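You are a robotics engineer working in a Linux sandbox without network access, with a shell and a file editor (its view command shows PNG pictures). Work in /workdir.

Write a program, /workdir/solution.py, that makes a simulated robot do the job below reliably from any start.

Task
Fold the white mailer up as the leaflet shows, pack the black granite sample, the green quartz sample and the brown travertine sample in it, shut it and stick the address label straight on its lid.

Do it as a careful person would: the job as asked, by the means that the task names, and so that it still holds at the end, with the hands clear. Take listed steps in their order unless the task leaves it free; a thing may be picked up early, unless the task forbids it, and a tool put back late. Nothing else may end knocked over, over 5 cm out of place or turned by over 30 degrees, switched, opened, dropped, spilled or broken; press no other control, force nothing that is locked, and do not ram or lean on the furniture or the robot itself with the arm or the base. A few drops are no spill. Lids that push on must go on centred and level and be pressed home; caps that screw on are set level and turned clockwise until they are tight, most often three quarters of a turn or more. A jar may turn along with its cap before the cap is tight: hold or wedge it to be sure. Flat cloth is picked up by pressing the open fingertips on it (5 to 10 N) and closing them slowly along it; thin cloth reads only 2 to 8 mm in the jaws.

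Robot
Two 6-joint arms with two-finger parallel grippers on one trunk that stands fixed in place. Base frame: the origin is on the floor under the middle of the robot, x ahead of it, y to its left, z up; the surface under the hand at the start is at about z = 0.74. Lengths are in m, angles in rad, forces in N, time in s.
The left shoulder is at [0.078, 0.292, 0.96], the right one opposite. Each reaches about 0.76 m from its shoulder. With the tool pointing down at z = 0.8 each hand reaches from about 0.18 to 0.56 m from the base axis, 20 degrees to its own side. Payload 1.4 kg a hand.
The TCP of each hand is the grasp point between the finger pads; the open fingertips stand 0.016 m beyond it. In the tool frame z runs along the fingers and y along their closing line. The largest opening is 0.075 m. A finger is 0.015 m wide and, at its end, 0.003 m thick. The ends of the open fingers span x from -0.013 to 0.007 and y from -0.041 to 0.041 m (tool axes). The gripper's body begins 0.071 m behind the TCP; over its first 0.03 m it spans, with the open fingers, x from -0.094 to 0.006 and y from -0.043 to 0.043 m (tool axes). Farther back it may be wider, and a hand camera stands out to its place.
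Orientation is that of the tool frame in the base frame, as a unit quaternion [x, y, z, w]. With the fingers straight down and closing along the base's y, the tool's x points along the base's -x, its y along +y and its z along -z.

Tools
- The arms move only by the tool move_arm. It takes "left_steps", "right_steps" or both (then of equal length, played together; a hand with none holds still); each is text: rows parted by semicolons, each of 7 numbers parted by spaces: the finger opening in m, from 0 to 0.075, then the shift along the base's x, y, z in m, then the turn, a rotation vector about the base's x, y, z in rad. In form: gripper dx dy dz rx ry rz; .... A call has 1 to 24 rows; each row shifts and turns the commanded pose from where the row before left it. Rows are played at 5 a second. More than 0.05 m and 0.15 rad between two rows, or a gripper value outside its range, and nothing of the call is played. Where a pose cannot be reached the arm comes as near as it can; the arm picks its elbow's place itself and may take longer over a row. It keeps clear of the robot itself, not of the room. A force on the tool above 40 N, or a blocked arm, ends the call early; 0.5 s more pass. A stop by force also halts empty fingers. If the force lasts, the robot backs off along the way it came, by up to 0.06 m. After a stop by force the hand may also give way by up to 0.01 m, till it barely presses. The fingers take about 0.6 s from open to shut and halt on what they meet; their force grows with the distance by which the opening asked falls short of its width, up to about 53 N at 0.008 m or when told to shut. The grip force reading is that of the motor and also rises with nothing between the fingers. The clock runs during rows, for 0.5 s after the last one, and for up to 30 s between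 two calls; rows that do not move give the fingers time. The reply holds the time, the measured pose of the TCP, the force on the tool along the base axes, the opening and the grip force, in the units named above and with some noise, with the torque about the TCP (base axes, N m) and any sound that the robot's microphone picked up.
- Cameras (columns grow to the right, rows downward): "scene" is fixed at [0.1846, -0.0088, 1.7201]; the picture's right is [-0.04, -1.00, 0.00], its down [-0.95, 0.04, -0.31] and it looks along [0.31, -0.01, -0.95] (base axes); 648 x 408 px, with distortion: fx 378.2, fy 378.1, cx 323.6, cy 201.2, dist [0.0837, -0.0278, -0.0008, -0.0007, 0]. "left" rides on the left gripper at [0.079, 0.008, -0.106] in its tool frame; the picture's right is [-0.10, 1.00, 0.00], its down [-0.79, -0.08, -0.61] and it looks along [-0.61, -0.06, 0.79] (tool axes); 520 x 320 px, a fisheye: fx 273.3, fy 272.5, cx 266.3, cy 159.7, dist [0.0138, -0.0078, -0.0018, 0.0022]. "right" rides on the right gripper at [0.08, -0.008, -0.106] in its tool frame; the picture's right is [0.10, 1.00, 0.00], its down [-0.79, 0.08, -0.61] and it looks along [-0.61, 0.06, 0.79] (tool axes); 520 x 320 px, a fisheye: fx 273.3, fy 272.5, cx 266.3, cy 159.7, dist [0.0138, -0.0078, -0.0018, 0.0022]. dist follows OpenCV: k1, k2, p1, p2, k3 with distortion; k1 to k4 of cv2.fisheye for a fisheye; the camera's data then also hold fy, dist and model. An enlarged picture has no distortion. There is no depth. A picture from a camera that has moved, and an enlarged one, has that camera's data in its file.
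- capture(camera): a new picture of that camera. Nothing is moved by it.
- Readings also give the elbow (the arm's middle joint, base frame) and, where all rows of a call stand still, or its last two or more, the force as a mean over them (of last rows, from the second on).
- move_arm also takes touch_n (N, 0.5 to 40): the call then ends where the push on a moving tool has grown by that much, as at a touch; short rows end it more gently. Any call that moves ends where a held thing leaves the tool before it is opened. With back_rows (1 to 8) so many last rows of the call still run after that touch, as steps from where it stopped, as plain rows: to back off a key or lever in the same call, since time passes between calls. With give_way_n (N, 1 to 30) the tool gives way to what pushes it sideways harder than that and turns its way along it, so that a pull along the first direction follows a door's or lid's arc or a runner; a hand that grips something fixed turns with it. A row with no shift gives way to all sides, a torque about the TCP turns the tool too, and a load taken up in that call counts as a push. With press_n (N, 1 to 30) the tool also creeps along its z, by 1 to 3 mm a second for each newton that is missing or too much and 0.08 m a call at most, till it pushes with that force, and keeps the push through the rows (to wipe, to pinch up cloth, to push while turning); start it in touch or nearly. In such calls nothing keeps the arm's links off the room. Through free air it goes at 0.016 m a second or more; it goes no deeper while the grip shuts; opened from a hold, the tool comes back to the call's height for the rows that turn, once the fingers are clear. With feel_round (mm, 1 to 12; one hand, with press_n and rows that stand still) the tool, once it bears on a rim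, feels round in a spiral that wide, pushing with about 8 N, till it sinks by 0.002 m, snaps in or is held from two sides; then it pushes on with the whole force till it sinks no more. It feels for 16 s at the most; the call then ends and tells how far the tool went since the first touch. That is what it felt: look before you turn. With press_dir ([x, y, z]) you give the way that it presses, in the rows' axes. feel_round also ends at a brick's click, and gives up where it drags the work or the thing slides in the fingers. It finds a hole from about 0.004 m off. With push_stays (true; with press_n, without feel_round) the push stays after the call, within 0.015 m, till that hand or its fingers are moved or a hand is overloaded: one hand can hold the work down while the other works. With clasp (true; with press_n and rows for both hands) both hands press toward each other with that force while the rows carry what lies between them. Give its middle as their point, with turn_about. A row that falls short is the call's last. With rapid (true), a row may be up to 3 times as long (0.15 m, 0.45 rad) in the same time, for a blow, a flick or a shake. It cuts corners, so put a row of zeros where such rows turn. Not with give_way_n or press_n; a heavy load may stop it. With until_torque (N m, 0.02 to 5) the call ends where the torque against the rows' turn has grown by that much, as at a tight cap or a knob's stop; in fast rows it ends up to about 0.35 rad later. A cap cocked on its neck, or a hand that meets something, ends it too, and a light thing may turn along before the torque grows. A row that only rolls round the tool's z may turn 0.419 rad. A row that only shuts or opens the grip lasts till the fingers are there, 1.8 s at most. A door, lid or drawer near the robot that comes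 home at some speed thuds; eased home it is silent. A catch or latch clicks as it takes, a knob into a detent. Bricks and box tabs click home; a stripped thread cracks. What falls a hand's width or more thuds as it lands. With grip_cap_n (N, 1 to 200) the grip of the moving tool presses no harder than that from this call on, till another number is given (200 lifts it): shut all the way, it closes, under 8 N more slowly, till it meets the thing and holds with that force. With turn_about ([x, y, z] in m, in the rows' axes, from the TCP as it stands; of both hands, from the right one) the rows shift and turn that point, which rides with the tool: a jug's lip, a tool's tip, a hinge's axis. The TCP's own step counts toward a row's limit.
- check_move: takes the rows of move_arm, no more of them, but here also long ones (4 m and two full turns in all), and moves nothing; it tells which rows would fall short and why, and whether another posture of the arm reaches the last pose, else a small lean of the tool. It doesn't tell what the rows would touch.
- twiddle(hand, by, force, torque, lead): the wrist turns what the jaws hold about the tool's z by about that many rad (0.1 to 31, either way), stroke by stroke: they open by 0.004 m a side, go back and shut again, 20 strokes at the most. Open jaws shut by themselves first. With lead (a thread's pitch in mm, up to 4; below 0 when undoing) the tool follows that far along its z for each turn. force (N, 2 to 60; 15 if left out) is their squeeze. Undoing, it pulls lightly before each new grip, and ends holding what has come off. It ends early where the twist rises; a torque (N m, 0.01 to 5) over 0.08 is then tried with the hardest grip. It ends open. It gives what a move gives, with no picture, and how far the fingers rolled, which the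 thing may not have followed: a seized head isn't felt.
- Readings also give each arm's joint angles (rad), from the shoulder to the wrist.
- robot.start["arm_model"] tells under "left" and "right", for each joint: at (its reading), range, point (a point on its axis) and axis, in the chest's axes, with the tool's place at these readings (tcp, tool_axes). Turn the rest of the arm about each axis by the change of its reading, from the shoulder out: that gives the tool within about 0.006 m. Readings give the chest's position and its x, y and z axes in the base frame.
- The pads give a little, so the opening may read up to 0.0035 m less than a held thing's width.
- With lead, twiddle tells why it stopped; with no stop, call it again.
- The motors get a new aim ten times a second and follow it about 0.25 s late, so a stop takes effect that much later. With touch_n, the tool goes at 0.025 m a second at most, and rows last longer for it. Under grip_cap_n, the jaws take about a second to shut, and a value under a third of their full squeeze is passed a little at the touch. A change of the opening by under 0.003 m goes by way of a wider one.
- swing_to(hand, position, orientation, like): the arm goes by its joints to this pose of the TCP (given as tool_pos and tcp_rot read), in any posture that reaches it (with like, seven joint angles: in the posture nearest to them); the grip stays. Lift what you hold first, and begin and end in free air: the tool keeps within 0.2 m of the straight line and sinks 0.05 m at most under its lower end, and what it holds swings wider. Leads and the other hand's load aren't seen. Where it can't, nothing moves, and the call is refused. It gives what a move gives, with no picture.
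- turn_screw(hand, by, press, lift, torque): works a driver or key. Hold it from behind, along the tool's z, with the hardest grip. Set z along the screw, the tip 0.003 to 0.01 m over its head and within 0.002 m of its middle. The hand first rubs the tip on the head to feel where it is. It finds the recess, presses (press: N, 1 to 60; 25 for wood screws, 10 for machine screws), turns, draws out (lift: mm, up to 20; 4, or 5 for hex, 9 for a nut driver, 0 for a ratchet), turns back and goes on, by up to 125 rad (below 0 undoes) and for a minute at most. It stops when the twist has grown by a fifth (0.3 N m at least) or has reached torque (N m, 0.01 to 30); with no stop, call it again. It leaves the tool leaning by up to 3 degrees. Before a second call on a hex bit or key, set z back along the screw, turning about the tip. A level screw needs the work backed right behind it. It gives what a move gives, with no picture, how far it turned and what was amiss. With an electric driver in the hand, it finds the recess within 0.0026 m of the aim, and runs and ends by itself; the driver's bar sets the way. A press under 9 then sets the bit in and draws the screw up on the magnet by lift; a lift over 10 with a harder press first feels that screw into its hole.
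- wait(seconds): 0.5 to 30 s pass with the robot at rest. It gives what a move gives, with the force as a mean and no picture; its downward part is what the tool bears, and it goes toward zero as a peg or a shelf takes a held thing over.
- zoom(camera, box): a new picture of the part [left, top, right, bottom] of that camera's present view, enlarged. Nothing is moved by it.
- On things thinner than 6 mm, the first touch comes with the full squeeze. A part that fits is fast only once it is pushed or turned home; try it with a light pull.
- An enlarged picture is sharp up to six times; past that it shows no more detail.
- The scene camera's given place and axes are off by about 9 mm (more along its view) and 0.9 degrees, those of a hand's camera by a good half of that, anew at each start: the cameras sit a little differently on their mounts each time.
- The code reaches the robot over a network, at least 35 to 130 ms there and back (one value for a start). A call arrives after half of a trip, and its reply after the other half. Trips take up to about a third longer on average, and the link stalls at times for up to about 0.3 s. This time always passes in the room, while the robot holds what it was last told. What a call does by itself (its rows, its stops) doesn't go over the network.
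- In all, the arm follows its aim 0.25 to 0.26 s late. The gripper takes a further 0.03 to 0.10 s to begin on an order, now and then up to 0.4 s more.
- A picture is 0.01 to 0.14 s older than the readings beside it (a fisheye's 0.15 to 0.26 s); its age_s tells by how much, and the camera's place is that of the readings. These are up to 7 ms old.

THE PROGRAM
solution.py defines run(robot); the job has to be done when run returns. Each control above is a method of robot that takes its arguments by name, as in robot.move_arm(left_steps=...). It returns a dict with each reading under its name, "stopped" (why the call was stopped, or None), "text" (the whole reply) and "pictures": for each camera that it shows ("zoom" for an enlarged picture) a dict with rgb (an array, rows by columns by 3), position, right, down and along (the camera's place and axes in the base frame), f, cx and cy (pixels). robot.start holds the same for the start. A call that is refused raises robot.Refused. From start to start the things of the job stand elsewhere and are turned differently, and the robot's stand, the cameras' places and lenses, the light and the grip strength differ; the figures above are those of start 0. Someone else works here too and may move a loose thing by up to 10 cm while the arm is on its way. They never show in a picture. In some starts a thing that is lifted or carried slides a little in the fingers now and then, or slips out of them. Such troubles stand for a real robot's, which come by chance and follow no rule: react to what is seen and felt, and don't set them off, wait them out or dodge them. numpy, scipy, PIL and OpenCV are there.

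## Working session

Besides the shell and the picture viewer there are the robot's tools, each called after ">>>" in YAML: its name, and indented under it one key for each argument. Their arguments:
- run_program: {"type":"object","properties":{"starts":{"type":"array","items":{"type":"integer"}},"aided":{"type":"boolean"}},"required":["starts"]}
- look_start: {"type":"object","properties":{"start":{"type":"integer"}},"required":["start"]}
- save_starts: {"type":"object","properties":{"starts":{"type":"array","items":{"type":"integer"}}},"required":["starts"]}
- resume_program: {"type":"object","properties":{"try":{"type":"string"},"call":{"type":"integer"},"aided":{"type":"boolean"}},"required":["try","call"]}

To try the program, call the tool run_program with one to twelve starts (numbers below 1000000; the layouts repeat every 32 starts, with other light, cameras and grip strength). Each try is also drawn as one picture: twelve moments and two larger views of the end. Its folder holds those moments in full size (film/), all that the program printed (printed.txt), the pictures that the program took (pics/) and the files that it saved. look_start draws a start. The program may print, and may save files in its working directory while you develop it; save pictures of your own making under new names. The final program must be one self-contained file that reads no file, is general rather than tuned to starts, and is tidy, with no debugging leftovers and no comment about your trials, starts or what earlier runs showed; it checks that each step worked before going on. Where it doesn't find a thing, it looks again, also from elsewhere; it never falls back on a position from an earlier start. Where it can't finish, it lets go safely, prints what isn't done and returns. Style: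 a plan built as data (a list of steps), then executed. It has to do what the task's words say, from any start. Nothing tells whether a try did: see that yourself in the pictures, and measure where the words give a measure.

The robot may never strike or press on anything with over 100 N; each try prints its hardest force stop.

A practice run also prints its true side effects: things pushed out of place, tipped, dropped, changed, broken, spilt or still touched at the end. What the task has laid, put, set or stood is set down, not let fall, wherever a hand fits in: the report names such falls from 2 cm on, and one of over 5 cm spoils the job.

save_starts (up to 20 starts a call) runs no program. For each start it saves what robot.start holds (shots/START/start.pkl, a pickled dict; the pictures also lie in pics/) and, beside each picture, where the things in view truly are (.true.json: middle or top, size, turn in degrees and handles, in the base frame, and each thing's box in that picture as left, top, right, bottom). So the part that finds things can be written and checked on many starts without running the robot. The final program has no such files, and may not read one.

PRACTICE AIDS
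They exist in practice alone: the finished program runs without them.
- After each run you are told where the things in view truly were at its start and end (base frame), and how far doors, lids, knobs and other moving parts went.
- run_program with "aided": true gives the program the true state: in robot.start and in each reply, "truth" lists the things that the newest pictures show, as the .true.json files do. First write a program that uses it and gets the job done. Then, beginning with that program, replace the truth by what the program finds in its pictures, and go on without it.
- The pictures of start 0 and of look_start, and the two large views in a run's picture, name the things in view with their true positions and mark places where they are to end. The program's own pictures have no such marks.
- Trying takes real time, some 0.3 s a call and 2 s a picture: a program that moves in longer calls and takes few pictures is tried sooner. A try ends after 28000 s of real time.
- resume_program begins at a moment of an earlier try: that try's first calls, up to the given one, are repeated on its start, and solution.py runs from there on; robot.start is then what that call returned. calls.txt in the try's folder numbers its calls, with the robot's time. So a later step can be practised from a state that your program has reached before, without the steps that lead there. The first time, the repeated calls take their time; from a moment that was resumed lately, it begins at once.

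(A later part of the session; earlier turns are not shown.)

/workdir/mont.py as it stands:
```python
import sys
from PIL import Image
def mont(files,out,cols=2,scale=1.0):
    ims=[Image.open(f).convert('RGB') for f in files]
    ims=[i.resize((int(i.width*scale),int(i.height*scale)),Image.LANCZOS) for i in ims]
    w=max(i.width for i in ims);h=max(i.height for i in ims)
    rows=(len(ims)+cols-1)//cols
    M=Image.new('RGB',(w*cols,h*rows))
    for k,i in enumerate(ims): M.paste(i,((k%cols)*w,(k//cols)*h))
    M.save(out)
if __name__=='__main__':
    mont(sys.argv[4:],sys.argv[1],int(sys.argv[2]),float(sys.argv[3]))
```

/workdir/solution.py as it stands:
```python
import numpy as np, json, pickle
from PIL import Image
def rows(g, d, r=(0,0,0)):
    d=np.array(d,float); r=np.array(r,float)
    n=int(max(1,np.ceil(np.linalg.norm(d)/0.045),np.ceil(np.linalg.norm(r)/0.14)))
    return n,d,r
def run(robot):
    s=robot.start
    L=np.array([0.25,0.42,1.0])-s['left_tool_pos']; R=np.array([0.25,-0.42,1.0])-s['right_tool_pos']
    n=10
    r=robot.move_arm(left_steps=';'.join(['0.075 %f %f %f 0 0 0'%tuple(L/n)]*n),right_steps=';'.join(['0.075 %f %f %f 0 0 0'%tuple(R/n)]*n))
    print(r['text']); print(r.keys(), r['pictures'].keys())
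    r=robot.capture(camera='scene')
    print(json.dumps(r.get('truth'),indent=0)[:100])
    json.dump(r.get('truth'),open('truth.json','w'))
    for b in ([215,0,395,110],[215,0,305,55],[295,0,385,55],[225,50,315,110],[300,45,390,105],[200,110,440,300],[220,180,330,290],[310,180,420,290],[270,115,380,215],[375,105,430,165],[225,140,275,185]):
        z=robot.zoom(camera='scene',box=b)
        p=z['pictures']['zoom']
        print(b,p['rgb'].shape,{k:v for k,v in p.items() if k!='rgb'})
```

View /tmp/a.png

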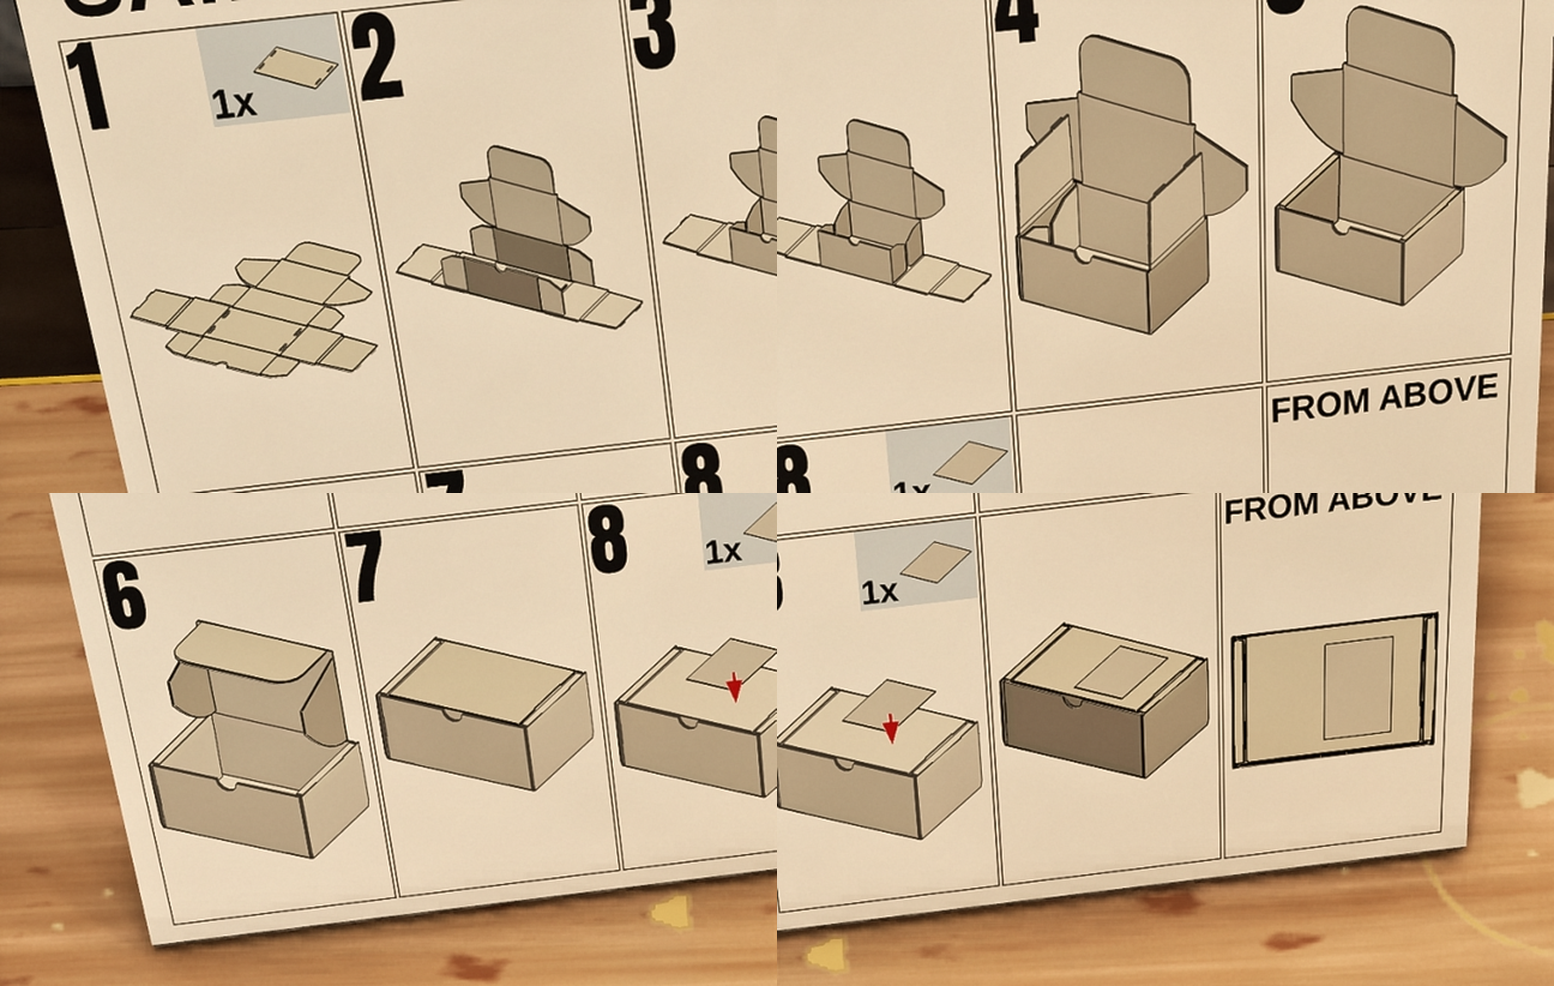

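View /tmp/b.png

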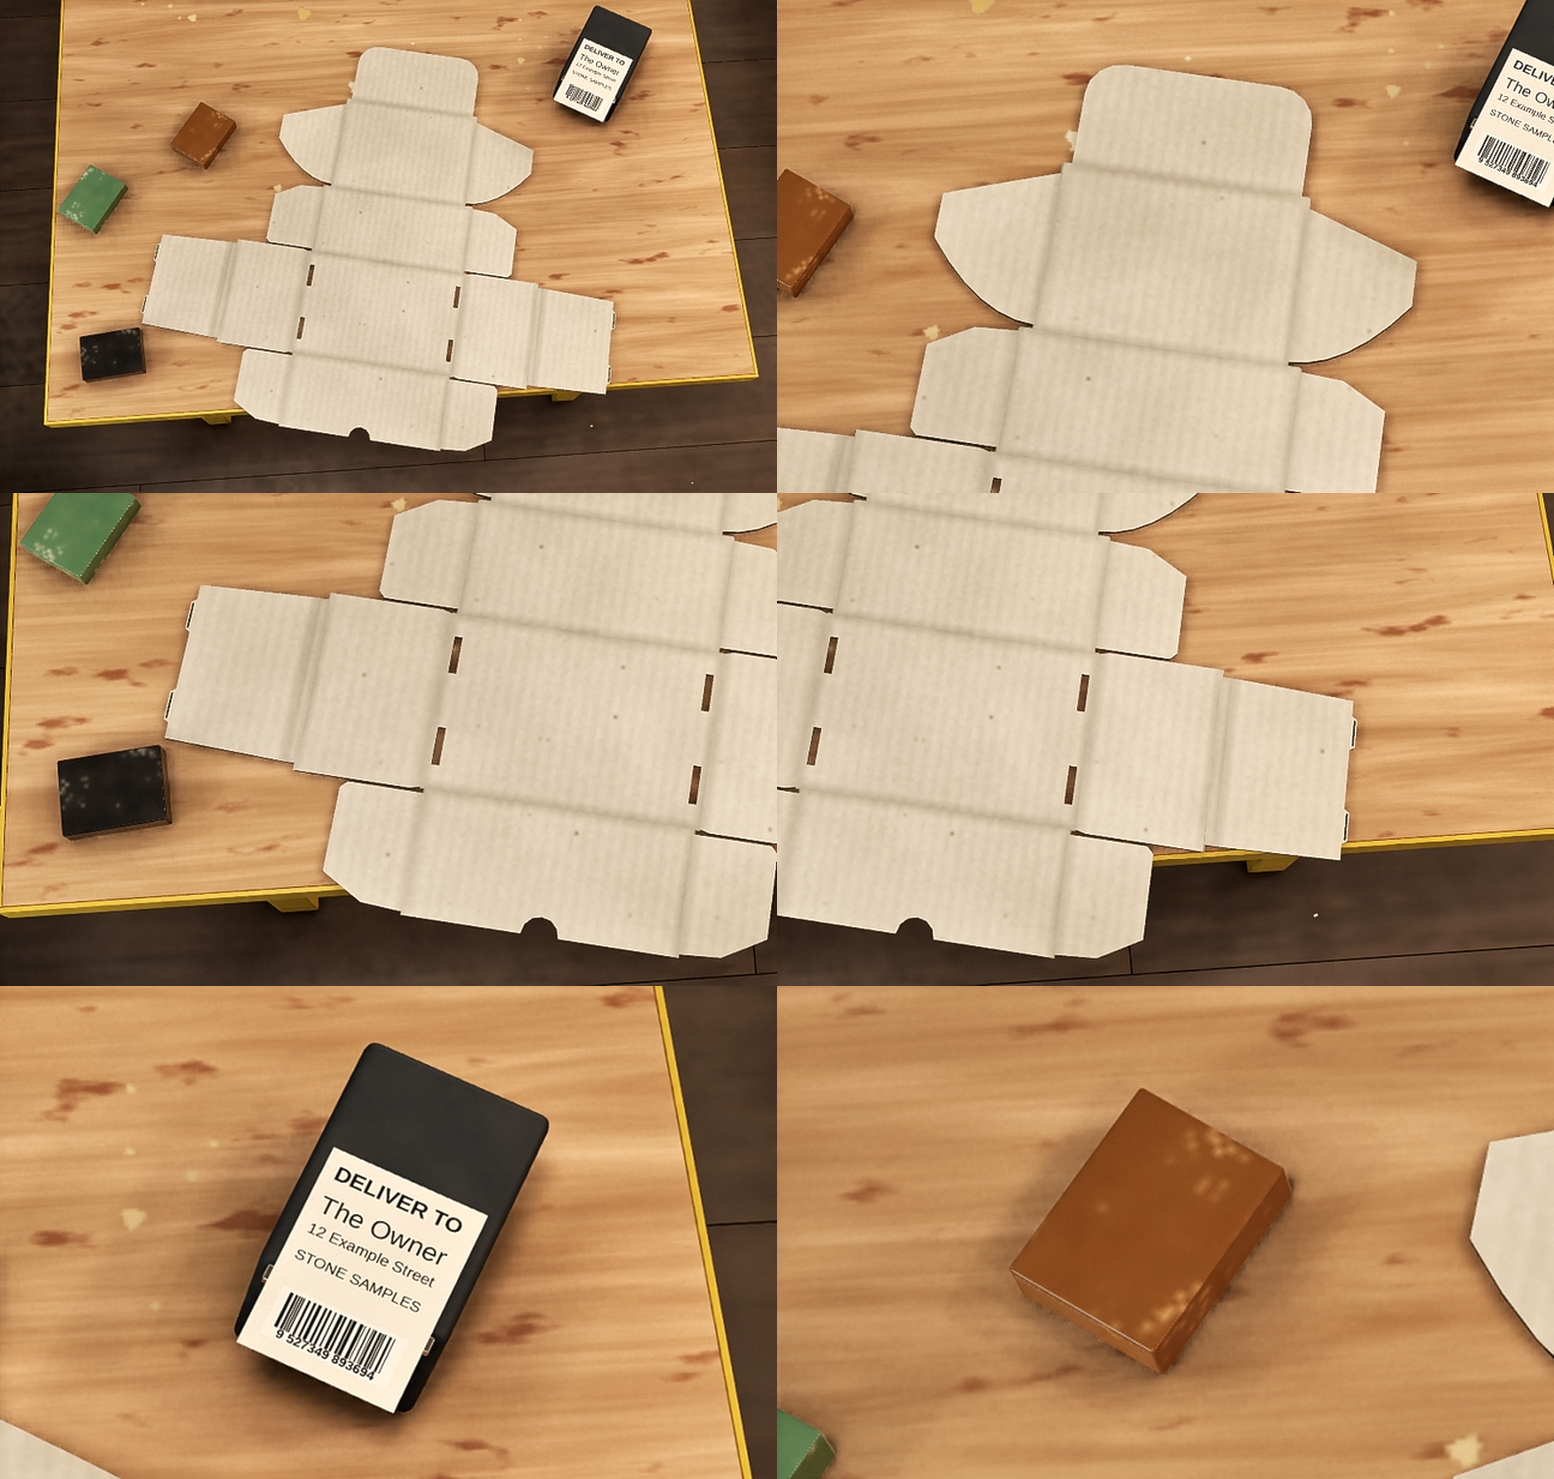

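```bash
cd /workdir; python3 - <<'EOF'
import json,pickle,numpy as np
from PIL import Image
ims=[]
for s in range(16):
    d={}
    for c in ('scene','left','right'):
        for t in json.load(open(f'shots/{s}/pics/000_{c}.true.json'))['things']: d[t['name']]=t
    st=pickle.load(open(f'shots/{s}/start.pkl','rb'))
    print(s, st['left_tool_pos'], st['right_tool_pos'], st['chest position'], np.round(st['pictures']['scene']['position'],3), np.round(st['pictures']['scene']['along'],3), st['pictures']['scene']['f'])
    for n,t in d.items():
        if 'moves' not in t: print('    ',n,t.get('centre',t.get('top')),t['size'],t['yaw'])
    ims.append(Image.open(f'shots/{s}/pics/000_scene.png').crop((130,0,520,330)))
M=Image.new('RGB',(390*4,330*4))
for k,i in enumerate(ims): M.paste(i,((k%4)*390,(k//4)*330))
M.save('/tmp/a.png')
EOF
```

```text
0 [0.2785, 0.1838, 1.0226] [0.3177, -0.1025, 0.9519] [0.0, 0.0, 0.96] [ 0.185 -0.009  1.72 ] [ 0.311 -0.013 -0.95 ] 378.2
     white mailer [0.411, -0.019, 0.741] [0.166, 0.108, 0.003] -103.0
     black granite sample [0.384, 0.251, 0.748] [0.045, 0.06, 0.016] 6.0
     white mailer inside [0.415, -0.02, 0.743] [0.122, 0.081] -103.0
     green quartz sample [0.552, 0.275, 0.748] [0.045, 0.06, 0.016] 57.0
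     brown travertine sample [0.618, 0.158, 0.748] [0.045, 0.06, 0.016] -125.0
     address label [0.633, -0.259, 0.8] [0.056, 0.08, 0.0] -121.0
1 [0.3082, 0.131, 0.9769] [0.3533, -0.1764, 0.9519] [-0.0, 0.0, 0.9599] [ 0.223 -0.184  1.75 ] [ 0.286  0.17  -0.943] 441.4
     white mailer [0.44, -0.08, 0.741] [0.166, 0.108, 0.003] -91.0
     black granite sample [0.38, 0.201, 0.748] [0.045, 0.06, 0.016] -114.0
     white mailer inside [0.444, -0.08, 0.743] [0.122, 0.081] -91.0
     green quartz sample [0.598, 0.092, 0.748] [0.045, 0.06, 0.016] 153.0
     brown travertine sample [0.731, 0.086, 0.748] [0.045, 0.06, 0.016] -79.0
     address label [0.581, -0.359, 0.8] [0.056, 0.08, 0.0] -109.0
2 [0.3541, 0.3656, 0.9516] [0.2727, -0.0256, 0.9516] [0.0, -0.0, 0.96] [0.188 0.116 1.744] [ 0.147  0.013 -0.989] 379.4
     white mailer [0.311, 0.075, 0.741] [0.166, 0.108, 0.003] -110.0
     black granite sample [0.271, 0.343, 0.748] [0.045, 0.06, 0.016] -167.0
     white mailer inside [0.315, 0.074, 0.743] [0.122, 0.081] -110.0
     green quartz sample [0.495, 0.332, 0.748] [0.045, 0.06, 0.016] -171.0
     brown travertine sample [0.365, 0.357, 0.748] [0.045, 0.06, 0.016] 14.0
     address label [0.493, -0.184, 0.8] [0.056, 0.08, 0.0] -110.0
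3 [0.3319, 0.2152, 0.9518] [0.3231, -0.0868, 0.9521] [0.0001, 0.0, 0.96] [ 0.292 -0.02   1.756] [ 0.128 -0.057 -0.99 ] 299.6
     white mailer [0.435, -0.004, 0.741] [0.166, 0.108, 0.003] -99.0
     black granite sample [0.332, 0.168, 0.748] [0.045, 0.06, 0.016] -64.0
     white mailer inside [0.439, -0.004, 0.743] [0.122, 0.081] -99.0
     green quartz sample [0.453, 0.278, 0.748] [0.045, 0.06, 0.016] -31.0
     brown travertine sample [0.586, 0.218, 0.748] [0.045, 0.06, 0.016] 39.0
     address label [0.581, -0.343, 0.8] [0.056, 0.08, 0.0] -77.0
4 [0.3422, 0.3845, 0.9528] [0.2734, -0.0038, 0.9531] [-0.0001, 0.0, 0.96] [0.316 0.07  1.756] [ 0.155 -0.016 -0.988] 463.8
     white mailer [0.436, 0.118, 0.741] [0.166, 0.108, 0.003] -158.0
     black granite sample [0.342, 0.319, 0.748] [0.045, 0.06, 0.016] 144.0
     white mailer inside [0.437, 0.114, 0.743] [0.122, 0.081] -158.0
     green quartz sample [0.502, 0.363, 0.748] [0.045, 0.06, 0.016] 91.0
     brown travertine sample [0.637, 0.343, 0.748] [0.045, 0.06, 0.016] -83.0
     address label [0.455, -0.218, 0.8] [0.056, 0.08, 0.0] -103.0
5 [0.2423, 0.4826, 0.9771] [0.3097, -0.1245, 1.0036] [0.0001, 0.0001, 0.96] [0.244 0.288 1.77 ] [ 0.18  -0.259 -0.949] 366.5
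     white mailer [0.399, -0.021, 0.741] [0.166, 0.108, 0.003] -115.0
     black granite sample [0.329, 0.248, 0.748] [0.045, 0.06, 0.016] -106.0
     white mailer inside [0.402, -0.023, 0.743] [0.122, 0.081] -115.0
     green quartz sample [0.413, 0.254, 0.748] [0.045, 0.06, 0.016] -96.0
     brown travertine sample [0.574, 0.156, 0.748] [0.045, 0.06, 0.016] 84.0
     address label [0.53, -0.264, 0.8] [0.056, 0.08, 0.0] -116.0
6 [0.317, 0.2345, 1.0101] [0.274, -0.0131, 0.9517] [-0.0001, -0.0, 0.96] [0.174 0.069 1.771] [ 0.146 -0.023 -0.989] 343.6
     white mailer [0.32, 0.008, 0.741] [0.166, 0.108, 0.003] -87.0
     black granite sample [0.232, 0.29, 0.748] [0.045, 0.06, 0.016] 50.0
     white mailer inside [0.324, 0.008, 0.743] [0.122, 0.081] -87.0
     green quartz sample [0.506, 0.253, 0.748] [0.045, 0.06, 0.016] -10.0
     brown travertine sample [0.363, 0.306, 0.748] [0.045, 0.06, 0.016] 4.0
     address label [0.436, -0.209, 0.8] [0.056, 0.08, 0.0] -68.0
7 [0.3082, 0.2458, 0.9839] [0.369, -0.4603, 0.9499] [-0.0001, -0.0, 0.96] [ 0.095 -0.144  1.8  ] [ 0.301  0.257 -0.918] 543.2
     white mailer [0.386, 0.014, 0.741] [0.166, 0.108, 0.003] -75.0
     black granite sample [0.289, 0.298, 0.748] [0.045, 0.06, 0.016] 142.0
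     white mailer inside [0.39, 0.015, 0.743] [0.122, 0.081] -75.0
     green quartz sample [0.442, 0.315, 0.748] [0.045, 0.06, 0.016] 10.0
     brown travertine sample [0.559, 0.231, 0.748] [0.045, 0.06, 0.016] -129.0
     address label [0.54, -0.224, 0.8] [0.056, 0.08, 0.0] -108.0
     label feeder [0.574, -0.235, 0.77] [0.068, 0.101, 0.06] -108.0
8 [0.3502, 0.1817, 0.952] [0.26, -0.0836, 1.0192] [0.0001, 0.0, 0.9599] [0.312 0.218 1.754] [ 0.117 -0.267 -0.956] 396.9
     white mailer [0.353, -0.057, 0.741] [0.166, 0.108, 0.003] -74.0
     black granite sample [0.306, 0.256, 0.748] [0.045, 0.06, 0.016] -122.0
     white mailer inside [0.357, -0.056, 0.743] [0.122, 0.081] -74.0
     green quartz sample [0.606, 0.199, 0.748] [0.045, 0.06, 0.016] 105.0
     brown travertine sample [0.462, 0.224, 0.748] [0.045, 0.06, 0.016] -50.0
     address label [0.494, -0.294, 0.8] [0.056, 0.08, 0.0] -95.0
9 [0.2947, 0.2624, 0.9879] [0.2979, -0.3999, 0.9506] [-0.0001, -0.0, 0.9601] [ 0.172 -0.095  1.781] [ 0.333  0.096 -0.938] 498.0
     white mailer [0.41, 0.033, 0.741] [0.166, 0.108, 0.003] -120.0
     black granite sample [0.316, 0.275, 0.748] [0.045, 0.06, 0.016] 27.0
     white mailer inside [0.414, 0.031, 0.743] [0.122, 0.081] -120.0
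     green quartz sample [0.37, 0.367, 0.748] [0.045, 0.06, 0.016] 173.0
     brown travertine sample [0.517, 0.366, 0.748] [0.045, 0.06, 0.016] 66.0
     address label [0.597, -0.224, 0.8] [0.056, 0.08, 0.0] -107.0
10 [0.3536, 0.3013, 0.9531] [0.2707, -0.0333, 0.9528] [-0.0, -0.0002, 0.9599] [0.161 0.062 1.769] [ 0.195  0.035 -0.98 ] 433.1
     white mailer [0.348, -0.002, 0.741] [0.166, 0.108, 0.003] -69.0
     black granite sample [0.242, 0.345, 0.748] [0.045, 0.06, 0.016] 36.0
     white mailer inside [0.351, -0.001, 0.743] [0.122, 0.081] -69.0
     green quartz sample [0.37, 0.265, 0.748] [0.045, 0.06, 0.016] -57.0
     brown travertine sample [0.547, 0.289, 0.748] [0.045, 0.06, 0.016] -76.0
     address label [0.505, -0.19, 0.8] [0.056, 0.08, 0.0] -118.0
11 [0.2335, 0.4892, 0.9729] [0.3565, -0.4806, 0.9513] [0.0001, 0.0001, 0.9601] [ 0.084 -0.05   1.811] [ 0.381  0.063 -0.922] 543.2
     white mailer [0.435, -0.012, 0.741] [0.166, 0.108, 0.003] -107.0
     black granite sample [0.443, 0.299, 0.748] [0.045, 0.06, 0.016] 85.0
     white mailer inside [0.439, -0.013, 0.743] [0.122, 0.081] -107.0
     green quartz sample [0.372, 0.223, 0.748] [0.045, 0.06, 0.016] -61.0
     brown travertine sample [0.627, 0.273, 0.748] [0.045, 0.06, 0.016] -52.0
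     address label [0.496, -0.267, 0.8] [0.056, 0.08, 0.0] -105.0
     label feeder [0.53, -0.276, 0.77] [0.068, 0.101, 0.06] -105.0
12 [0.3608, 0.1627, 0.9517] [0.3202, -0.0959, 0.9518] [0.0001, 0.0001, 0.9601] [-0.041 -0.141  2.029] [ 0.398  0.077 -0.914] 543.2
     white mailer [0.388, -0.075, 0.741] [0.166, 0.108, 0.003] -77.0
     black granite sample [0.343, 0.238, 0.748] [0.045, 0.06, 0.016] 100.0
     white mailer inside [0.392, -0.074, 0.743] [0.122, 0.081] -77.0
     green quartz sample [0.49, 0.26, 0.748] [0.045, 0.06, 0.016] -29.0
     brown travertine sample [0.6, 0.201, 0.748] [0.045, 0.06, 0.016] 55.0
     address label [0.621, -0.328, 0.8] [0.056, 0.08, 0.0] -96.0
13 [0.3046, 0.3679, 0.9515] [0.2722, 0.0211, 0.952] [0.0001, 0.0001, 0.9601] [0.111 0.117 1.729] [ 0.261 -0.013 -0.965] 367.1
     white mailer [0.384, 0.168, 0.741] [0.166, 0.108, 0.003] -117.0
     black granite sample [0.264, 0.34, 0.748] [0.045, 0.06, 0.016] 53.0
     white mailer inside [0.388, 0.166, 0.743] [0.122, 0.081] -117.0
     green quartz sample [0.357, 0.4, 0.748] [0.045, 0.06, 0.016] -67.0
     brown travertine sample [0.597, 0.297, 0.748] [0.045, 0.06, 0.016] -46.0
     address label [0.504, -0.147, 0.8] [0.056, 0.08, 0.0] -120.0
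14 [0.3163, 0.5408, 0.952] [0.3617, -0.1592, 0.9517] [0.0003, 0.0001, 0.9601] [0.388 0.006 1.832] [ 0.095  0.069 -0.993] 476.2
     white mailer [0.465, -0.046, 0.741] [0.166, 0.108, 0.003] -112.0
     black granite sample [0.375, 0.166, 0.748] [0.045, 0.06, 0.016] 99.0
     white mailer inside [0.469, -0.047, 0.743] [0.122, 0.081] -112.0
     green quartz sample [0.505, 0.262, 0.748] [0.045, 0.06, 0.016] -99.0
     brown travertine sample [0.616, 0.197, 0.748] [0.045, 0.06, 0.016] -110.0
     address label [0.617, -0.303, 0.8] [0.056, 0.08, 0.0] -103.0
15 [0.2725, 0.4499, 1.0033] [0.2478, -0.4721, 1.0141] [0.0, -0.0002, 0.9599] [ 0.258 -0.078  1.841] [ 0.212  0.124 -0.969] 464.3
     white mailer [0.539, -0.141, 0.741] [0.166, 0.108, 0.003] 36.0
     black granite sample [0.397, 0.21, 0.748] [0.045, 0.06, 0.016] -18.0
     white mailer inside [0.536, -0.138, 0.743] [0.122, 0.081] 36.0
     green quartz sample [0.499, 0.185, 0.748] [0.045, 0.06, 0.016] 11.0
     brown travertine sample [0.614, 0.117, 0.748] [0.045, 0.06, 0.016] 175.0
     address label [0.583, -0.346, 0.8] [0.056, 0.08, 0.0] -93.0
```

View /tmp/a.png

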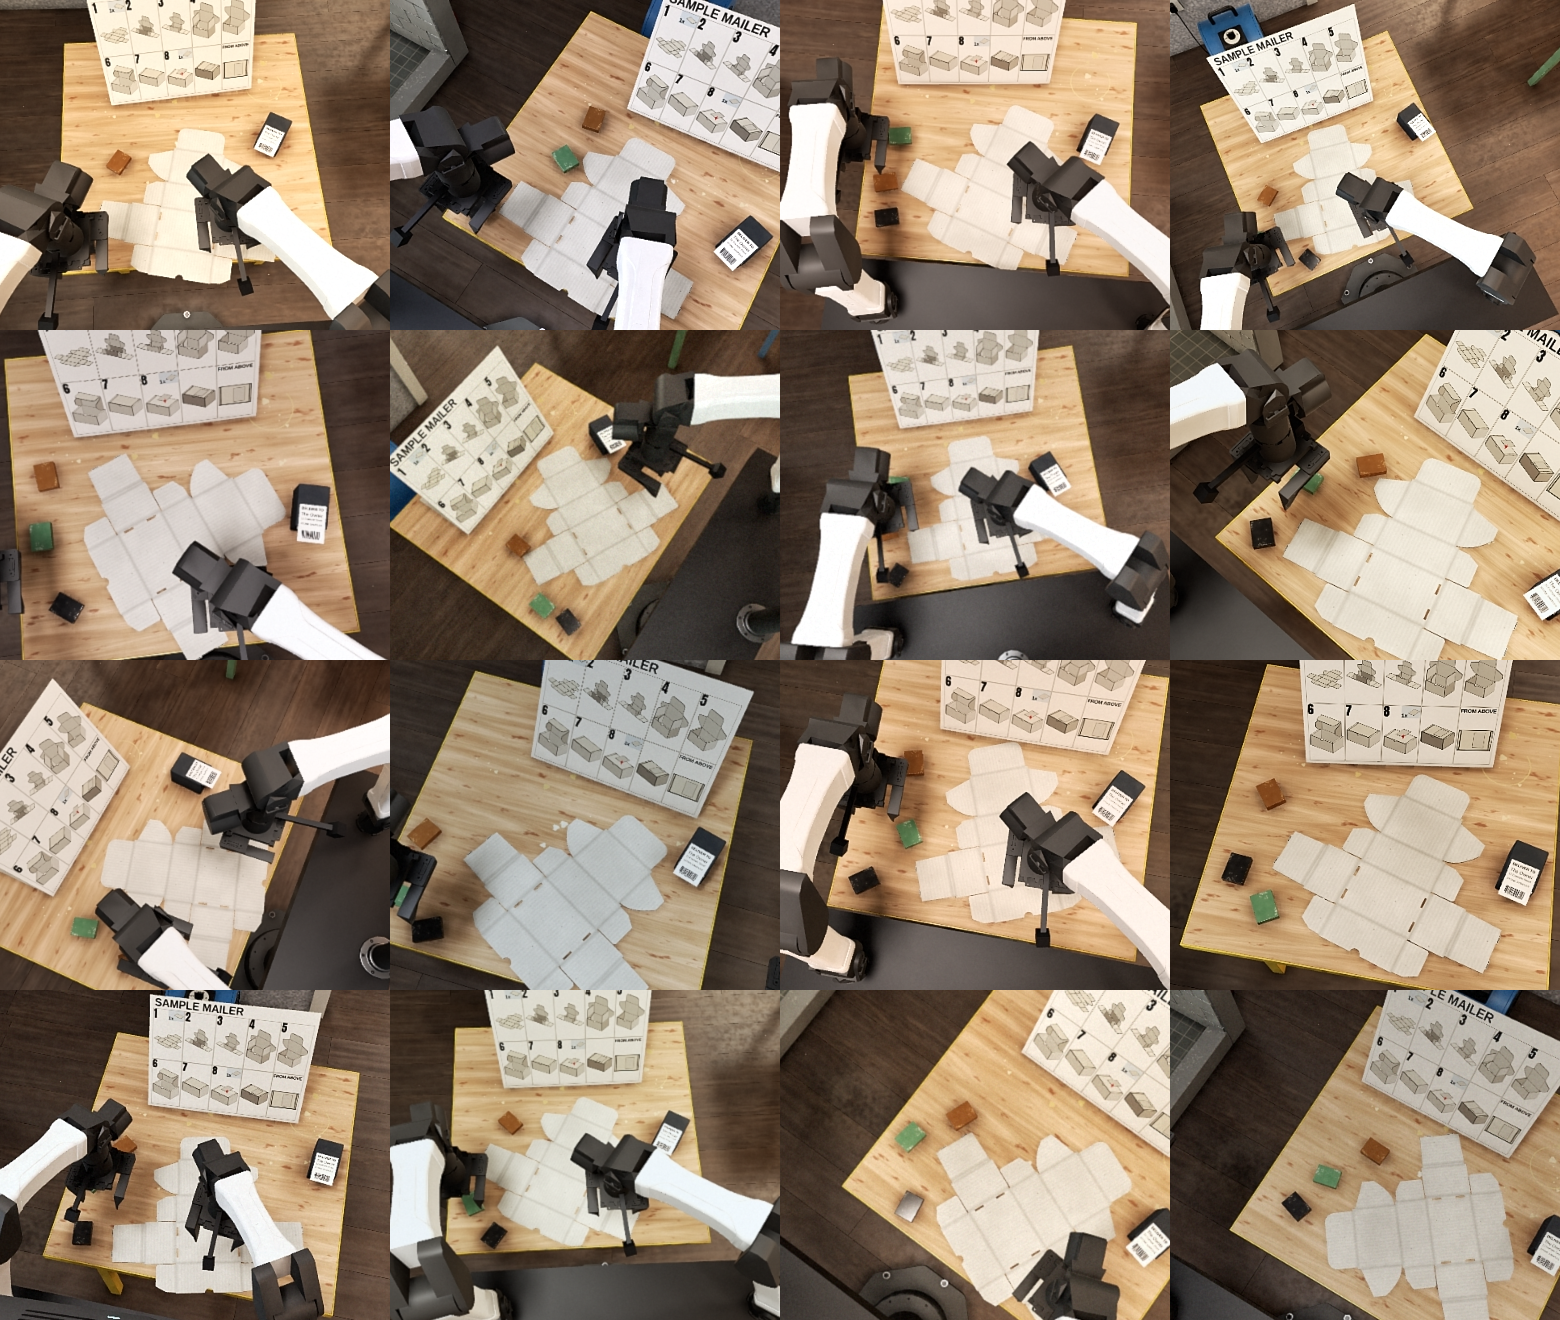

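```bash
mkdir -p /workdir/dev; cd /workdir; cat > dev/lib0.py <<'EOF'
import numpy as np, json, pickle, os, time, cv2
from scipy.spatial.transform import Rotation as Rot
np.set_printoptions(precision=4,suppress=True,linewidth=200)
def unit(v):
    v=np.array(v,float); return v/np.linalg.norm(v)
def frame(z,y):
    z=unit(z); y=np.array(y,float); y=unit(y-z*(y@z)); return np.column_stack([np.cross(y,z),y,z])
def rv(R): return Rot.from_matrix(R).as_rotvec()
def rm(v): return Rot.from_rotvec(v).as_matrix()
DOWN=frame([0,0,-1],[0,1,0])
class Bot:
    def __init__(s,robot):
        s.r=robot; s.last=robot.start; s.cmd={}; s.g={}
        for h in ('left','right'):
            s.cmd[h]=s.pose(h); s.g[h]=min(0.075,max(0,s.last[h+'_opening']))
    def pose(s,h): return np.array(s.last[h+'_tool_pos']),Rot.from_quat(s.last[h+'_tcp_rot']).as_matrix()
    def force(s,h): return np.array(s.last[h+'_wrist_force'])
    def path(s,paths,step=0.03,rstep=0.13,**kw):
        """paths: {hand:[(p,R,g),...]} equal length"""
        rows={h:[] for h in paths}; n=len(next(iter(paths.values())))
        cur={h:(s.cmd[h][0],s.cmd[h][1],s.g[h]) for h in paths}
        for i in range(n):
            k=1
            seg={}
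            for h in paths:
                p,R,g=paths[h][i]
                p=cur[h][0] if p is None else np.array(p,float); R=cur[h][1] if R is None else R; g=cur[h][2] if g is None else g
                d=p-cur[h][0]; w=rv(R@cur[h][1].T); seg[h]=(d,w,g); cur[h]=(p,R,g)
                k=max(k,int(np.ceil(np.linalg.norm(d)/step-1e-6)),int(np.ceil(np.linalg.norm(w)/rstep-1e-6)))
            for h in paths:
                d,w,g=seg[h]; rows[h]+=['%.5f %.6f %.6f %.6f %.6f %.6f %.6f'%(g,*(d/k),*(w/k))]*k
        N=len(next(iter(rows.values())))
        for a in range(0,N,24):
            s.last=s.r.move_arm(**{h+'_steps':';'.join(rows[h][a:a+24]) for h in paths},**kw)
            if s.last['stopped']:
                print('STOP',s.last['stopped'])
                for h in paths: s.cmd[h]=s.pose(h); s.g[h]=cur[h][2]
                return s.last
        for h in paths: s.cmd[h]=cur[h][:2]; s.g[h]=cur[h][2]
        return s.last
    def go(s,h,p=None,R=None,g=None,**kw): return s.path({h:[(p,R,g)]},**kw)
    def rel(s,h,d,g=None,**kw): return s.go(h,s.cmd[h][0]+np.array(d),None,g,**kw)
    def show(s,h,tag=''):
        p,R=s.pose(h); c=s.cmd[h]
        print(tag,h,'t=%.1f'%s.last['time_s'],'p',p,'err_mm',np.round((p-c[0])*1000,1),'rerr',np.round(np.degrees(rv(R@c[1].T)),1),'F',s.force(h),'open',s.last[h+'_opening'],s.last[h+'_gripper_force'],flush=True)
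    def extra(s):
        for l in s.last['text'].split('\n'):
            if not any(l.startswith(a) for a in ('time_s','left_','right_','chest','left joints','right joints','truth')): print('   |',l[:400])
def project(c,P):
    P=np.atleast_2d(P)-c['position']; X=np.stack([P@c['right'],P@c['down'],P@c['along']],-1)
    x=X[:,0]/X[:,2]; y=X[:,1]/X[:,2]; m=c.get('model')
    if m=='radial':
        k1,k2,p1,p2,k3=c['dist']; r2=x*x+y*y; a=1+k1*r2+k2*r2**2+k3*r2**3
        x,y=x*a+2*p1*x*y+p2*(r2+2*x*x),y*a+p1*(r2+2*y*y)+2*p2*x*y
    elif m=='fisheye':
        r=np.hypot(X[:,0],X[:,1])+1e-12; t=np.arctan2(r,X[:,2]); k=c['dist']; td=t*(1+k[0]*t**2+k[1]*t**4+k[2]*t**6+k[3]*t**8)
        x,y=X[:,0]/r*td,X[:,1]/r*td
    return np.stack([c['cx']+c['f']*x,c['cy']+c.get('fy',c['f'])*y],-1)
def zoom_at(robot,cam,P,half):
    u=project(cam,P)[0]; d=np.linalg.norm(np.array(P)-cam['position']); w=cam['f']*half/d; h=w*0.63
    b=[int(max(0,u[0]-w)),int(max(0,u[1]-h)),int(min(648,u[0]+w)),int(min(408,u[1]+h))]
    return robot.zoom(camera='scene',box=b)
EOF
cat > dev/e1.py <<'EOF'
def run(robot):
    print(os.getcwd(), os.listdir('.'), os.path.exists('/workdir/dev/lib0.py'))
    b=Bot(robot); cam=robot.start['pictures']['scene']
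    b.path({'left':[([0.25,0.42,1.0],DOWN,None)],'right':[([0.25,-0.42,1.0],DOWN,None)]})
    for i in range(3):
        b.rel('right',[0,0,0]); b.show('right')
    # hand level, pointing to +y, seen from above in three rolls
    P=np.array([0.42,0.0,1.10])
    z=unit([0.6,0.8,0])
    for k,y in enumerate(([-0.8,0.6,0],[0,0,1])):
        R=frame(z,y)
        if k==0: b.go('right',P+[0,-0.1,0],R)
        b.go('right',P,R,0.075); b.show('right','lvl'); b.extra(); print(b.last['right_joint angles'])
        zoom_at(robot,cam,P-z*0.07,0.22); zoom_at(robot,cam,P-z*0.02,0.09)
        b.go('right',None,None,0.0); b.show('right','shut')
        zoom_at(robot,cam,P-z*0.07,0.22); zoom_at(robot,cam,P-z*0.02,0.09)
    b.go('right',[0.40,-0.1,0.95],DOWN,0.075); b.show('right')
    b.go('right',[0.40,-0.05,0.82],DOWN,0.075); b.show('right')
    robot.capture(camera='right'); robot.zoom(camera='right',box=[130,80,390,240])
    b.go('right',None,None,0.0); b.show('right'); robot.wait(seconds=0.5)
    robot.capture(camera='right'); robot.zoom(camera='right',box=[200,90,330,180])
    for t in (3,6):
        b.go('right',[0.40,-0.05,0.73],touch_n=t); b.show('right','touch'); b.extra()
        b.rel('right',[0,0,0]); b.show('right','zero')
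        b.rel('right',[0,0,0.03]); b.show('right','up')
    b.go('right',[0.40,-0.05,0.77]); b.show('right')
    for i in range(12):
        b.rel('right',[0,0,-0.003]); b.show('right','down')
    robot.capture(camera='right')
    b.rel('right',[0,0,0.1]); b.show('right','up')
EOF
cat dev/lib0.py dev/e1.py > solution.py
```

```text
(no output)
```

>>> run_program:
  starts: [0]
  aided: true

```text
start 0: the program ran to its end; ended at 46 s after 46 calls; force stops 0; side effects: none; picture: runs/003_start0/film.png
truly, at the start (base frame, m): white mailer middle [0.411, -0.019, 0.741], turned -103.0 degrees; black granite sample middle [0.384, 0.251, 0.748], turned 6.0 degrees; white mailer inside top [0.415, -0.02, 0.743], turned -103.0 degrees; green quartz sample middle [0.552, 0.275, 0.748], turned 57.0 degrees; brown travertine sample middle [0.618, 0.158, 0.748], turned -125.0 degrees; address label middle [0.633, -0.259, 0.8], turned -121.0 degrees; white mailer right front ear middle [0.301, -0.101, 0.741], turned to -0.0 degrees (shut 90.0, open 0.0); white mailer right outer wall middle [0.385, -0.137, 0.741], turned to -0.0 degrees (shut 90.0, open 0.0); white mailer right wall top middle [0.376, -0.177, 0.741], turned to 0.0 degrees (shut 90.0, open 0.0); white mailer front wall middle [0.322, 0.001, 0.741], turned to -0.0 degrees (shut 90.0, open 0.0); white mailer right inner wall middle [0.368, -0.216, 0.741], turned to 0.0 degrees (shut 90.0, open 0.0); white mailer right back ear middle [0.477, -0.14, 0.741], turned to 0.0 degrees (shut 90.0, open 0.0); white mailer back wall middle [0.501, -0.039, 0.741], turned to -0.0 degrees (shut 90.0, open 0.0); white mailer left front ear middle [0.346, 0.102, 0.741], turned to -0.0 degrees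 (shut 90.0, open 0.0); white mailer left outer wall middle [0.438, 0.099, 0.741], turned to -0.0 degrees (shut 90.0, open 0.0); white mailer right lid wing middle [0.566, -0.156, 0.741], turned to 0.0 degrees (shut 90.0, open 0.0)
truly, at the end (base frame, m): white mailer middle [0.411, -0.019, 0.741], turned -103.0 degrees; black granite sample middle [0.384, 0.251, 0.748], turned 6.0 degrees; white mailer inside top [0.415, -0.02, 0.743], turned -103.0 degrees; green quartz sample middle [0.552, 0.275, 0.748], turned 57.0 degrees; brown travertine sample middle [0.618, 0.158, 0.748], turned -125.0 degrees; address label middle [0.633, -0.259, 0.8], turned -121.0 degrees; white mailer right outer wall middle [0.385, -0.137, 0.742], turned to 0.0 degrees (shut 90.0, open 0.0); white mailer front wall middle [0.322, 0.001, 0.742], turned to 0.0 degrees (shut 90.0, open 0.0); white mailer back wall middle [0.501, -0.039, 0.742], turned to 0.0 degrees (shut 90.0, open 0.0); white mailer right front ear middle [0.301, -0.101, 0.742], turned to 0.0 degrees (shut 90.0, open 0.0); white mailer right back ear middle [0.477, -0.14, 0.742], turned to 0.0 degrees (shut 90.0, open 0.0); white mailer right wall top middle [0.376, -0.177, 0.742], turned to -0.0 degrees (shut 90.0, open 0.0); white mailer left outer wall middle [0.438, 0.099, 0.742], turned to 0.0 degrees (shut 90.0, open 0.0); white mailer left front ear middle [0.346, 0.102, 0.742], turned to 0.0 degrees (shut 90.0, open 0.0); white mailer left back ear middle [0.522, 0.063, 0.742], turned to 0.0 degrees (shut 90.0, open 0.0); white mailer right inner wall middle [0.367, -0.216, 0.742], turned to -0.0 degrees (shut 90.0, open 0.0)
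truly, parts that move: white mailer right front ear turns from 90 (shut) to 0 (open) degrees: -0 at the start, -0 to -0 on the way, 0 at the end; white mailer right outer wall turns from 90 (shut) to 0 (open) degrees: -0 at the start, -0 to -0 on the way, 0 at the end; white mailer right wall top turns from 90 (shut) to 0 (open) degrees: 0 at the start, 0 to 0 on the way, -0 at the end; white mailer front wall turns from 90 (shut) to 0 (open) degrees: -0 at the start, -0 to -0 on the way, 0 at the end; white mailer right inner wall turns from 90 (shut) to 0 (open) degrees: 0 at the start, 0 to 0 on the way, -0 at the end; white mailer right back ear turns from 90 (shut) to 0 (open) degrees: 0 at the start, 0 to 0 on the way, 0 at the end; white mailer back wall turns from 90 (shut) to 0 (open) degrees: -0 at the start, -0 to -0 on the way, 0 at the end; white mailer left front ear turns from 90 (shut) to 0 (open) degrees: -0 at the start, -0 to -0 on the way, 0 at the end
-0.0496  0.8035] err_mm [ 0.1 -0.3  0.1] rerr [0. 0. 0.] F [ 0.2 -0.1 -1.6] open 0.0 34.7
STOP stopped in row 3 (right hand): the force on the tool changed by as much as was asked; the commanded pose now lies on the row's line, as far along as the tool got
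touch right t=31.8 p [ 0.3998 -0.0495  0.7601] err_mm [0. 0. 0.] rerr [0. 0. 0.] F [1.3 1.  2. ] open 0.0 34.7
   | stopped in row 3 (right hand): the force on the tool changed by as much as was asked; the commanded pose now lies on the row's line, as far along as the tool got
zero right t=32.6 p [ 0.3998 -0.0495  0.7599] err_mm [ 0.   0.  -0.2] rerr [0. 0. 0.] F [1.  0.3 2.2] open 0.0 34.6
up right t=33.5 p [ 0.3993 -0.0494  0.7876] err_mm [-0.5  0.1 -2.5] rerr [-0.1  0.1  0. ] F [ 0.5 -0.8 -2.5] open 0.0 35.1
 right t=34.3 p [ 0.4005 -0.0492  0.7697] err_mm [ 0.5  0.8 -0.3] rerr [ 0.1 -0.1 -0. ] F [-0.3 -0.2  1.9] open 0.0 34.4
down right t=35.1 p [ 0.4005 -0.0497  0.767 ] err_mm [0.5 0.3 0. ] rerr [-0.  -0.1 -0.1] F [0.7 0.2 1.2] open 0.0 35.0
down right t=35.9 p [ 0.4002 -0.0503  0.764 ] err_mm [ 0.2 -0.3  0. ] rerr [-0.   0.  -0.1] F [0.6 1.1 0.7] open 0.0 35.2
down right t=36.7 p [ 0.3997 -0.0505  0.7603] err_mm [-0.3 -0.5 -0.7] rerr [-0.1  0.1 -0.1] F [-3.7 -2.4  0.8] open 0.0 34.4
down right t=37.5 p [ 0.3993 -0.0501  0.7595] err_mm [-0.7 -0.1  1.5] rerr [-0.1  0.1  0. ] F [-2.4 -1.4  2.6] open 0.0 35.1
down right t=38.3 p [ 0.3997 -0.0507  0.7589] err_mm [-0.3 -0.7  3.9] rerr [-0.1  0.1 -0.1] F [2.1 1.1 8.8] open 0.0 34.3
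down right t=39.2 p [ 0.3997 -0.051   0.7585] err_mm [-0.3 -1.   6.5] rerr [-0.1  0.1 -0.1] F [ 4.3  0.6 11.6] open 0.0 34.7
down right t=40.0 p [ 0.399  -0.0507  0.7575] err_mm [-1.  -0.7  8.5] rerr [-0.1  0.2 -0.1] F [-0.9 -1.2 15.7] open 0.0 34.7
down right t=40.8 p [ 0.3985 -0.0505  0.757 ] err_mm [-1.5 -0.5 11. ] rerr [-0.2  0.3  0. ] F [ 0.3  0.  19.7] open 0.0 34.7
down right t=41.6 p [ 0.3979 -0.0508  0.7563] err_mm [-2.1 -0.8 13.3] rerr [0.  0.5 0. ] F [ 2.1 -0.3 24. ] open 0.0 34.7
down right t=42.5 p [ 0.3975 -0.0509  0.7556] err_mm [-2.5 -0.9 15.6] rerr [-0.1  0.8  0. ] F [ 0.3 -1.6 26.7] open 0.0 35.0
down right t=43.3 p [ 0.3961 -0.0517  0.7541] err_mm [-3.9 -1.7 17.1] rerr [-0.2  1.1  0.1] F [ 1.5 -1.8 29.3] open 0.0 35.1
down right t=44.1 p [ 0.3952 -0.0524  0.7514] err_mm [-4.8 -2.4 17.4] rerr [-0.3  1.5  0.1] F [ 0.2 -0.8 30.6] open 0.0 34.6
up right t=45.6 p [ 0.3996 -0.0505  0.8323] err_mm [-0.4 -0.5 -1.7] rerr [0.1 0.3 0.1] F [-1.5 -0.7 -1.8] open 0.0 34.8
```

```bash
cd /workdir; head -32 runs/003_start0/printed.txt; ls runs/003_start0/pics/*.png; P=runs/003_start0/pics; python3 mont.py /tmp/a.png 2 1.2 $(ls $P/*zoom.png | head -8)
```

```text
/workdir/runs/003_start0 ['.link', 'solution.py', 'printed.txt', 'pics'] True
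 right t=3.6 p [ 0.249  -0.4211  1.0008] err_mm [-1.  -1.1  0.8] rerr [-0.3 -0.1 -0.2] F [-1.3  0.9 -0.5] open 0.075 0.2
 right t=4.4 p [ 0.249  -0.4211  1.0009] err_mm [-1.  -1.1  0.9] rerr [-0.3 -0.1 -0.2] F [-1.1  0.5 -0.6] open 0.075 0.1
 right t=5.2 p [ 0.249  -0.4212  1.0009] err_mm [-1.  -1.2  0.9] rerr [-0.3 -0.1 -0.2] F [-2.   0.2 -1.2] open 0.075 0.0
lvl right t=10.0 p [0.418  0.0013 1.0992] err_mm [-2.   1.3 -0.8] rerr [-0.1  0.3  0.1] F [-2.  -1.8  0. ] open 0.075 0.1
[0.576, -0.096, 0.0, 2.222, -0.55, 1.215, 0.002]
shut right t=11.5 p [0.4187 0.0007 1.0998] err_mm [-1.3  0.7 -0.2] rerr [-0.2  0.3  0.1] F [-0.5  0.3 -0.6] open 0.0 35.1
lvl right t=14.9 p [0.4195 0.0002 1.1002] err_mm [-0.5  0.2  0.2] rerr [ 0.1 -0.3  0.2] F [ 0.2 -0.2  1.8] open 0.075 0.0
[0.443, 0.051, 0.0, 2.274, -0.757, 1.084, 1.569]
shut right t=16.6 p [0.4194 0.     1.0992] err_mm [-0.6  0.  -0.8] rerr [-0.1  0.1  0.2] F [-1.   0.3 -0.1] open 0.0 41.1
 right t=20.0 p [ 0.3988 -0.1     0.9512] err_mm [-1.2  0.   1.2] rerr [ 0.2  0.1 -0.1] F [-3.2 -2.1 -1.2] open 0.075 0.0
 right t=21.6 p [ 0.3994 -0.05    0.8212] err_mm [-0.6  0.   1.2] rerr [0.3 0.2 0.2] F [-4.1 -2.1  0.4] open 0.075 0.0
 right t=23.1 p [ 0.3993 -0.0498  0.8208] err_mm [-0.7  0.2  0.8] rerr [ 0.1  0.2 -0.1] F [-1.6 -0.3  0. ] open 0.0 34.9
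STOP stopped in row 2 (right hand): the force on the tool changed by as much as was asked; the commanded pose now lies on the row's line, as far along as the tool got
touch right t=27.3 p [ 0.3993 -0.0493  0.7734] err_mm [0. 0. 0.] rerr [0. 0. 0.] F [ 1.1  0.8 -0.3] open 0.0 35.1
   | stopped in row 2 (right hand): the force on the tool changed by as much as was asked; the commanded pose now lies on the row's line, as far along as the tool got
zero right t=28.1 p [ 0.3994 -0.0494  0.7733] err_mm [ 0.1 -0.1 -0.1] rerr [0. 0. 0.] F [ 0.6 -0.6 -0.6] open 0.0 34.9
up right t=28.9 p [ 0.3994 -0.0496  0.8035] err_mm [ 0.1 -0.3  0.1] rerr [0. 0. 0.] F [ 0.2 -0.1 -1.6] open 0.0 34.7
STOP stopped in row 3 (right hand): the force on the tool changed by as much as was asked; the commanded pose now lies on the row's line, as far along as the tool got
touch right t=31.8 p [ 0.3998 -0.0495  0.7601] err_mm [0. 0. 0.] rerr [0. 0. 0.] F [1.3 1.  2. ] open 0.0 34.7
   | stopped in row 3 (right hand): the force on the tool changed by as much as was asked; the commanded pose now lies on the row's line, as far along as the tool got
zero right t=32.6 p [ 0.3998 -0.0495  0.7599] err_mm [ 0.   0.  -0.2] rerr [0. 0. 0.] F [1.  0.3 2.2] open 0.0 34.6
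up right t=33.5 p [ 0.3993 -0.0494  0.7876] err_mm [-0.5  0.1 -2.5] rerr [-0.1  0.1  0. ] F [ 0.5 -0.8 -2.5] open 0.0 35.1
 right t=34.3 p [ 0.4005 -0.0492  0.7697] err_mm [ 0.5  0.8 -0.3] rerr [ 0.1 -0.1 -0. ] F [-0.3 -0.2  1.9] open 0.0 34.4
down right t=35.1 p [ 0.4005 -0.0497  0.767 ] err_mm [0.5 0.3 0. ] rerr [-0.  -0.1 -0.1] F [0.7 0.2 1.2] open 0.0 35.0
down right t=35.9 p [ 0.4002 -0.0503  0.764 ] err_mm [ 0.2 -0.3  0. ] rerr [-0.   0.  -0.1] F [0.6 1.1 0.7] open 0.0 35.2
down right t=36.7 p [ 0.3997 -0.0505  0.7603] err_mm [-0.3 -0.5 -0.7] rerr [-0.1  0.1 -0.1] F [-3.7 -2.4  0.8] open 0.0 34.4
down right t=37.5 p [ 0.3993 -0.0501  0.7595] err_mm [-0.7 -0.1  1.5] rerr [-0.1  0.1  0. ] F [-2.4 -1.4  2.6] open 0.0 35.1
down right t=38.3 p [ 0.3997 -0.0507  0.7589] err_mm [-0.3 -0.7  3.9] rerr [-0.1  0.1 -0.1] F [2.1 1.1 8.8] open 0.0 34.3
down right t=39.2 p [ 0.3997 -0.051   0.7585] err_mm [-0.3 -1.   6.5] rerr [-0.1  0.1 -0.1] F [ 4.3  0.6 11.6] open 0.0 34.7
down right t=40.0 p [ 0.399  -0.0507  0.7575] err_mm [-1.  -0.7  8.5] rerr [-0.1  0.2 -0.1] F [-0.9 -1.2 15.7] open 0.0 34.7
down right t=40.8 p [ 0.3985 -0.0505  0.757 ] err_mm [-1.5 -0.5 11. ] rerr [-0.2  0.3  0. ] F [ 0.3  0.  19.7] open 0.0 34.7
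runs/003_start0/pics/000_left.png
runs/003_start0/pics/000_right.png
runs/003_start0/pics/000_scene.png
runs/003_start0/pics/008_zoom.png
runs/003_start0/pics/009_zoom.png
runs/003_start0/pics/012_zoom.png
runs/003_start0/pics/013_zoom.png
runs/003_start0/pics/015_zoom.png
runs/003_start0/pics/016_zoom.png
runs/003_start0/pics/019_zoom.png
runs/003_start0/pics/020_zoom.png
runs/003_start0/pics/024_right.png
runs/003_start0/pics/025_zoom.png
runs/003_start0/pics/028_right.png
runs/003_start0/pics/029_zoom.png
runs/003_start0/pics/053_right.png
```

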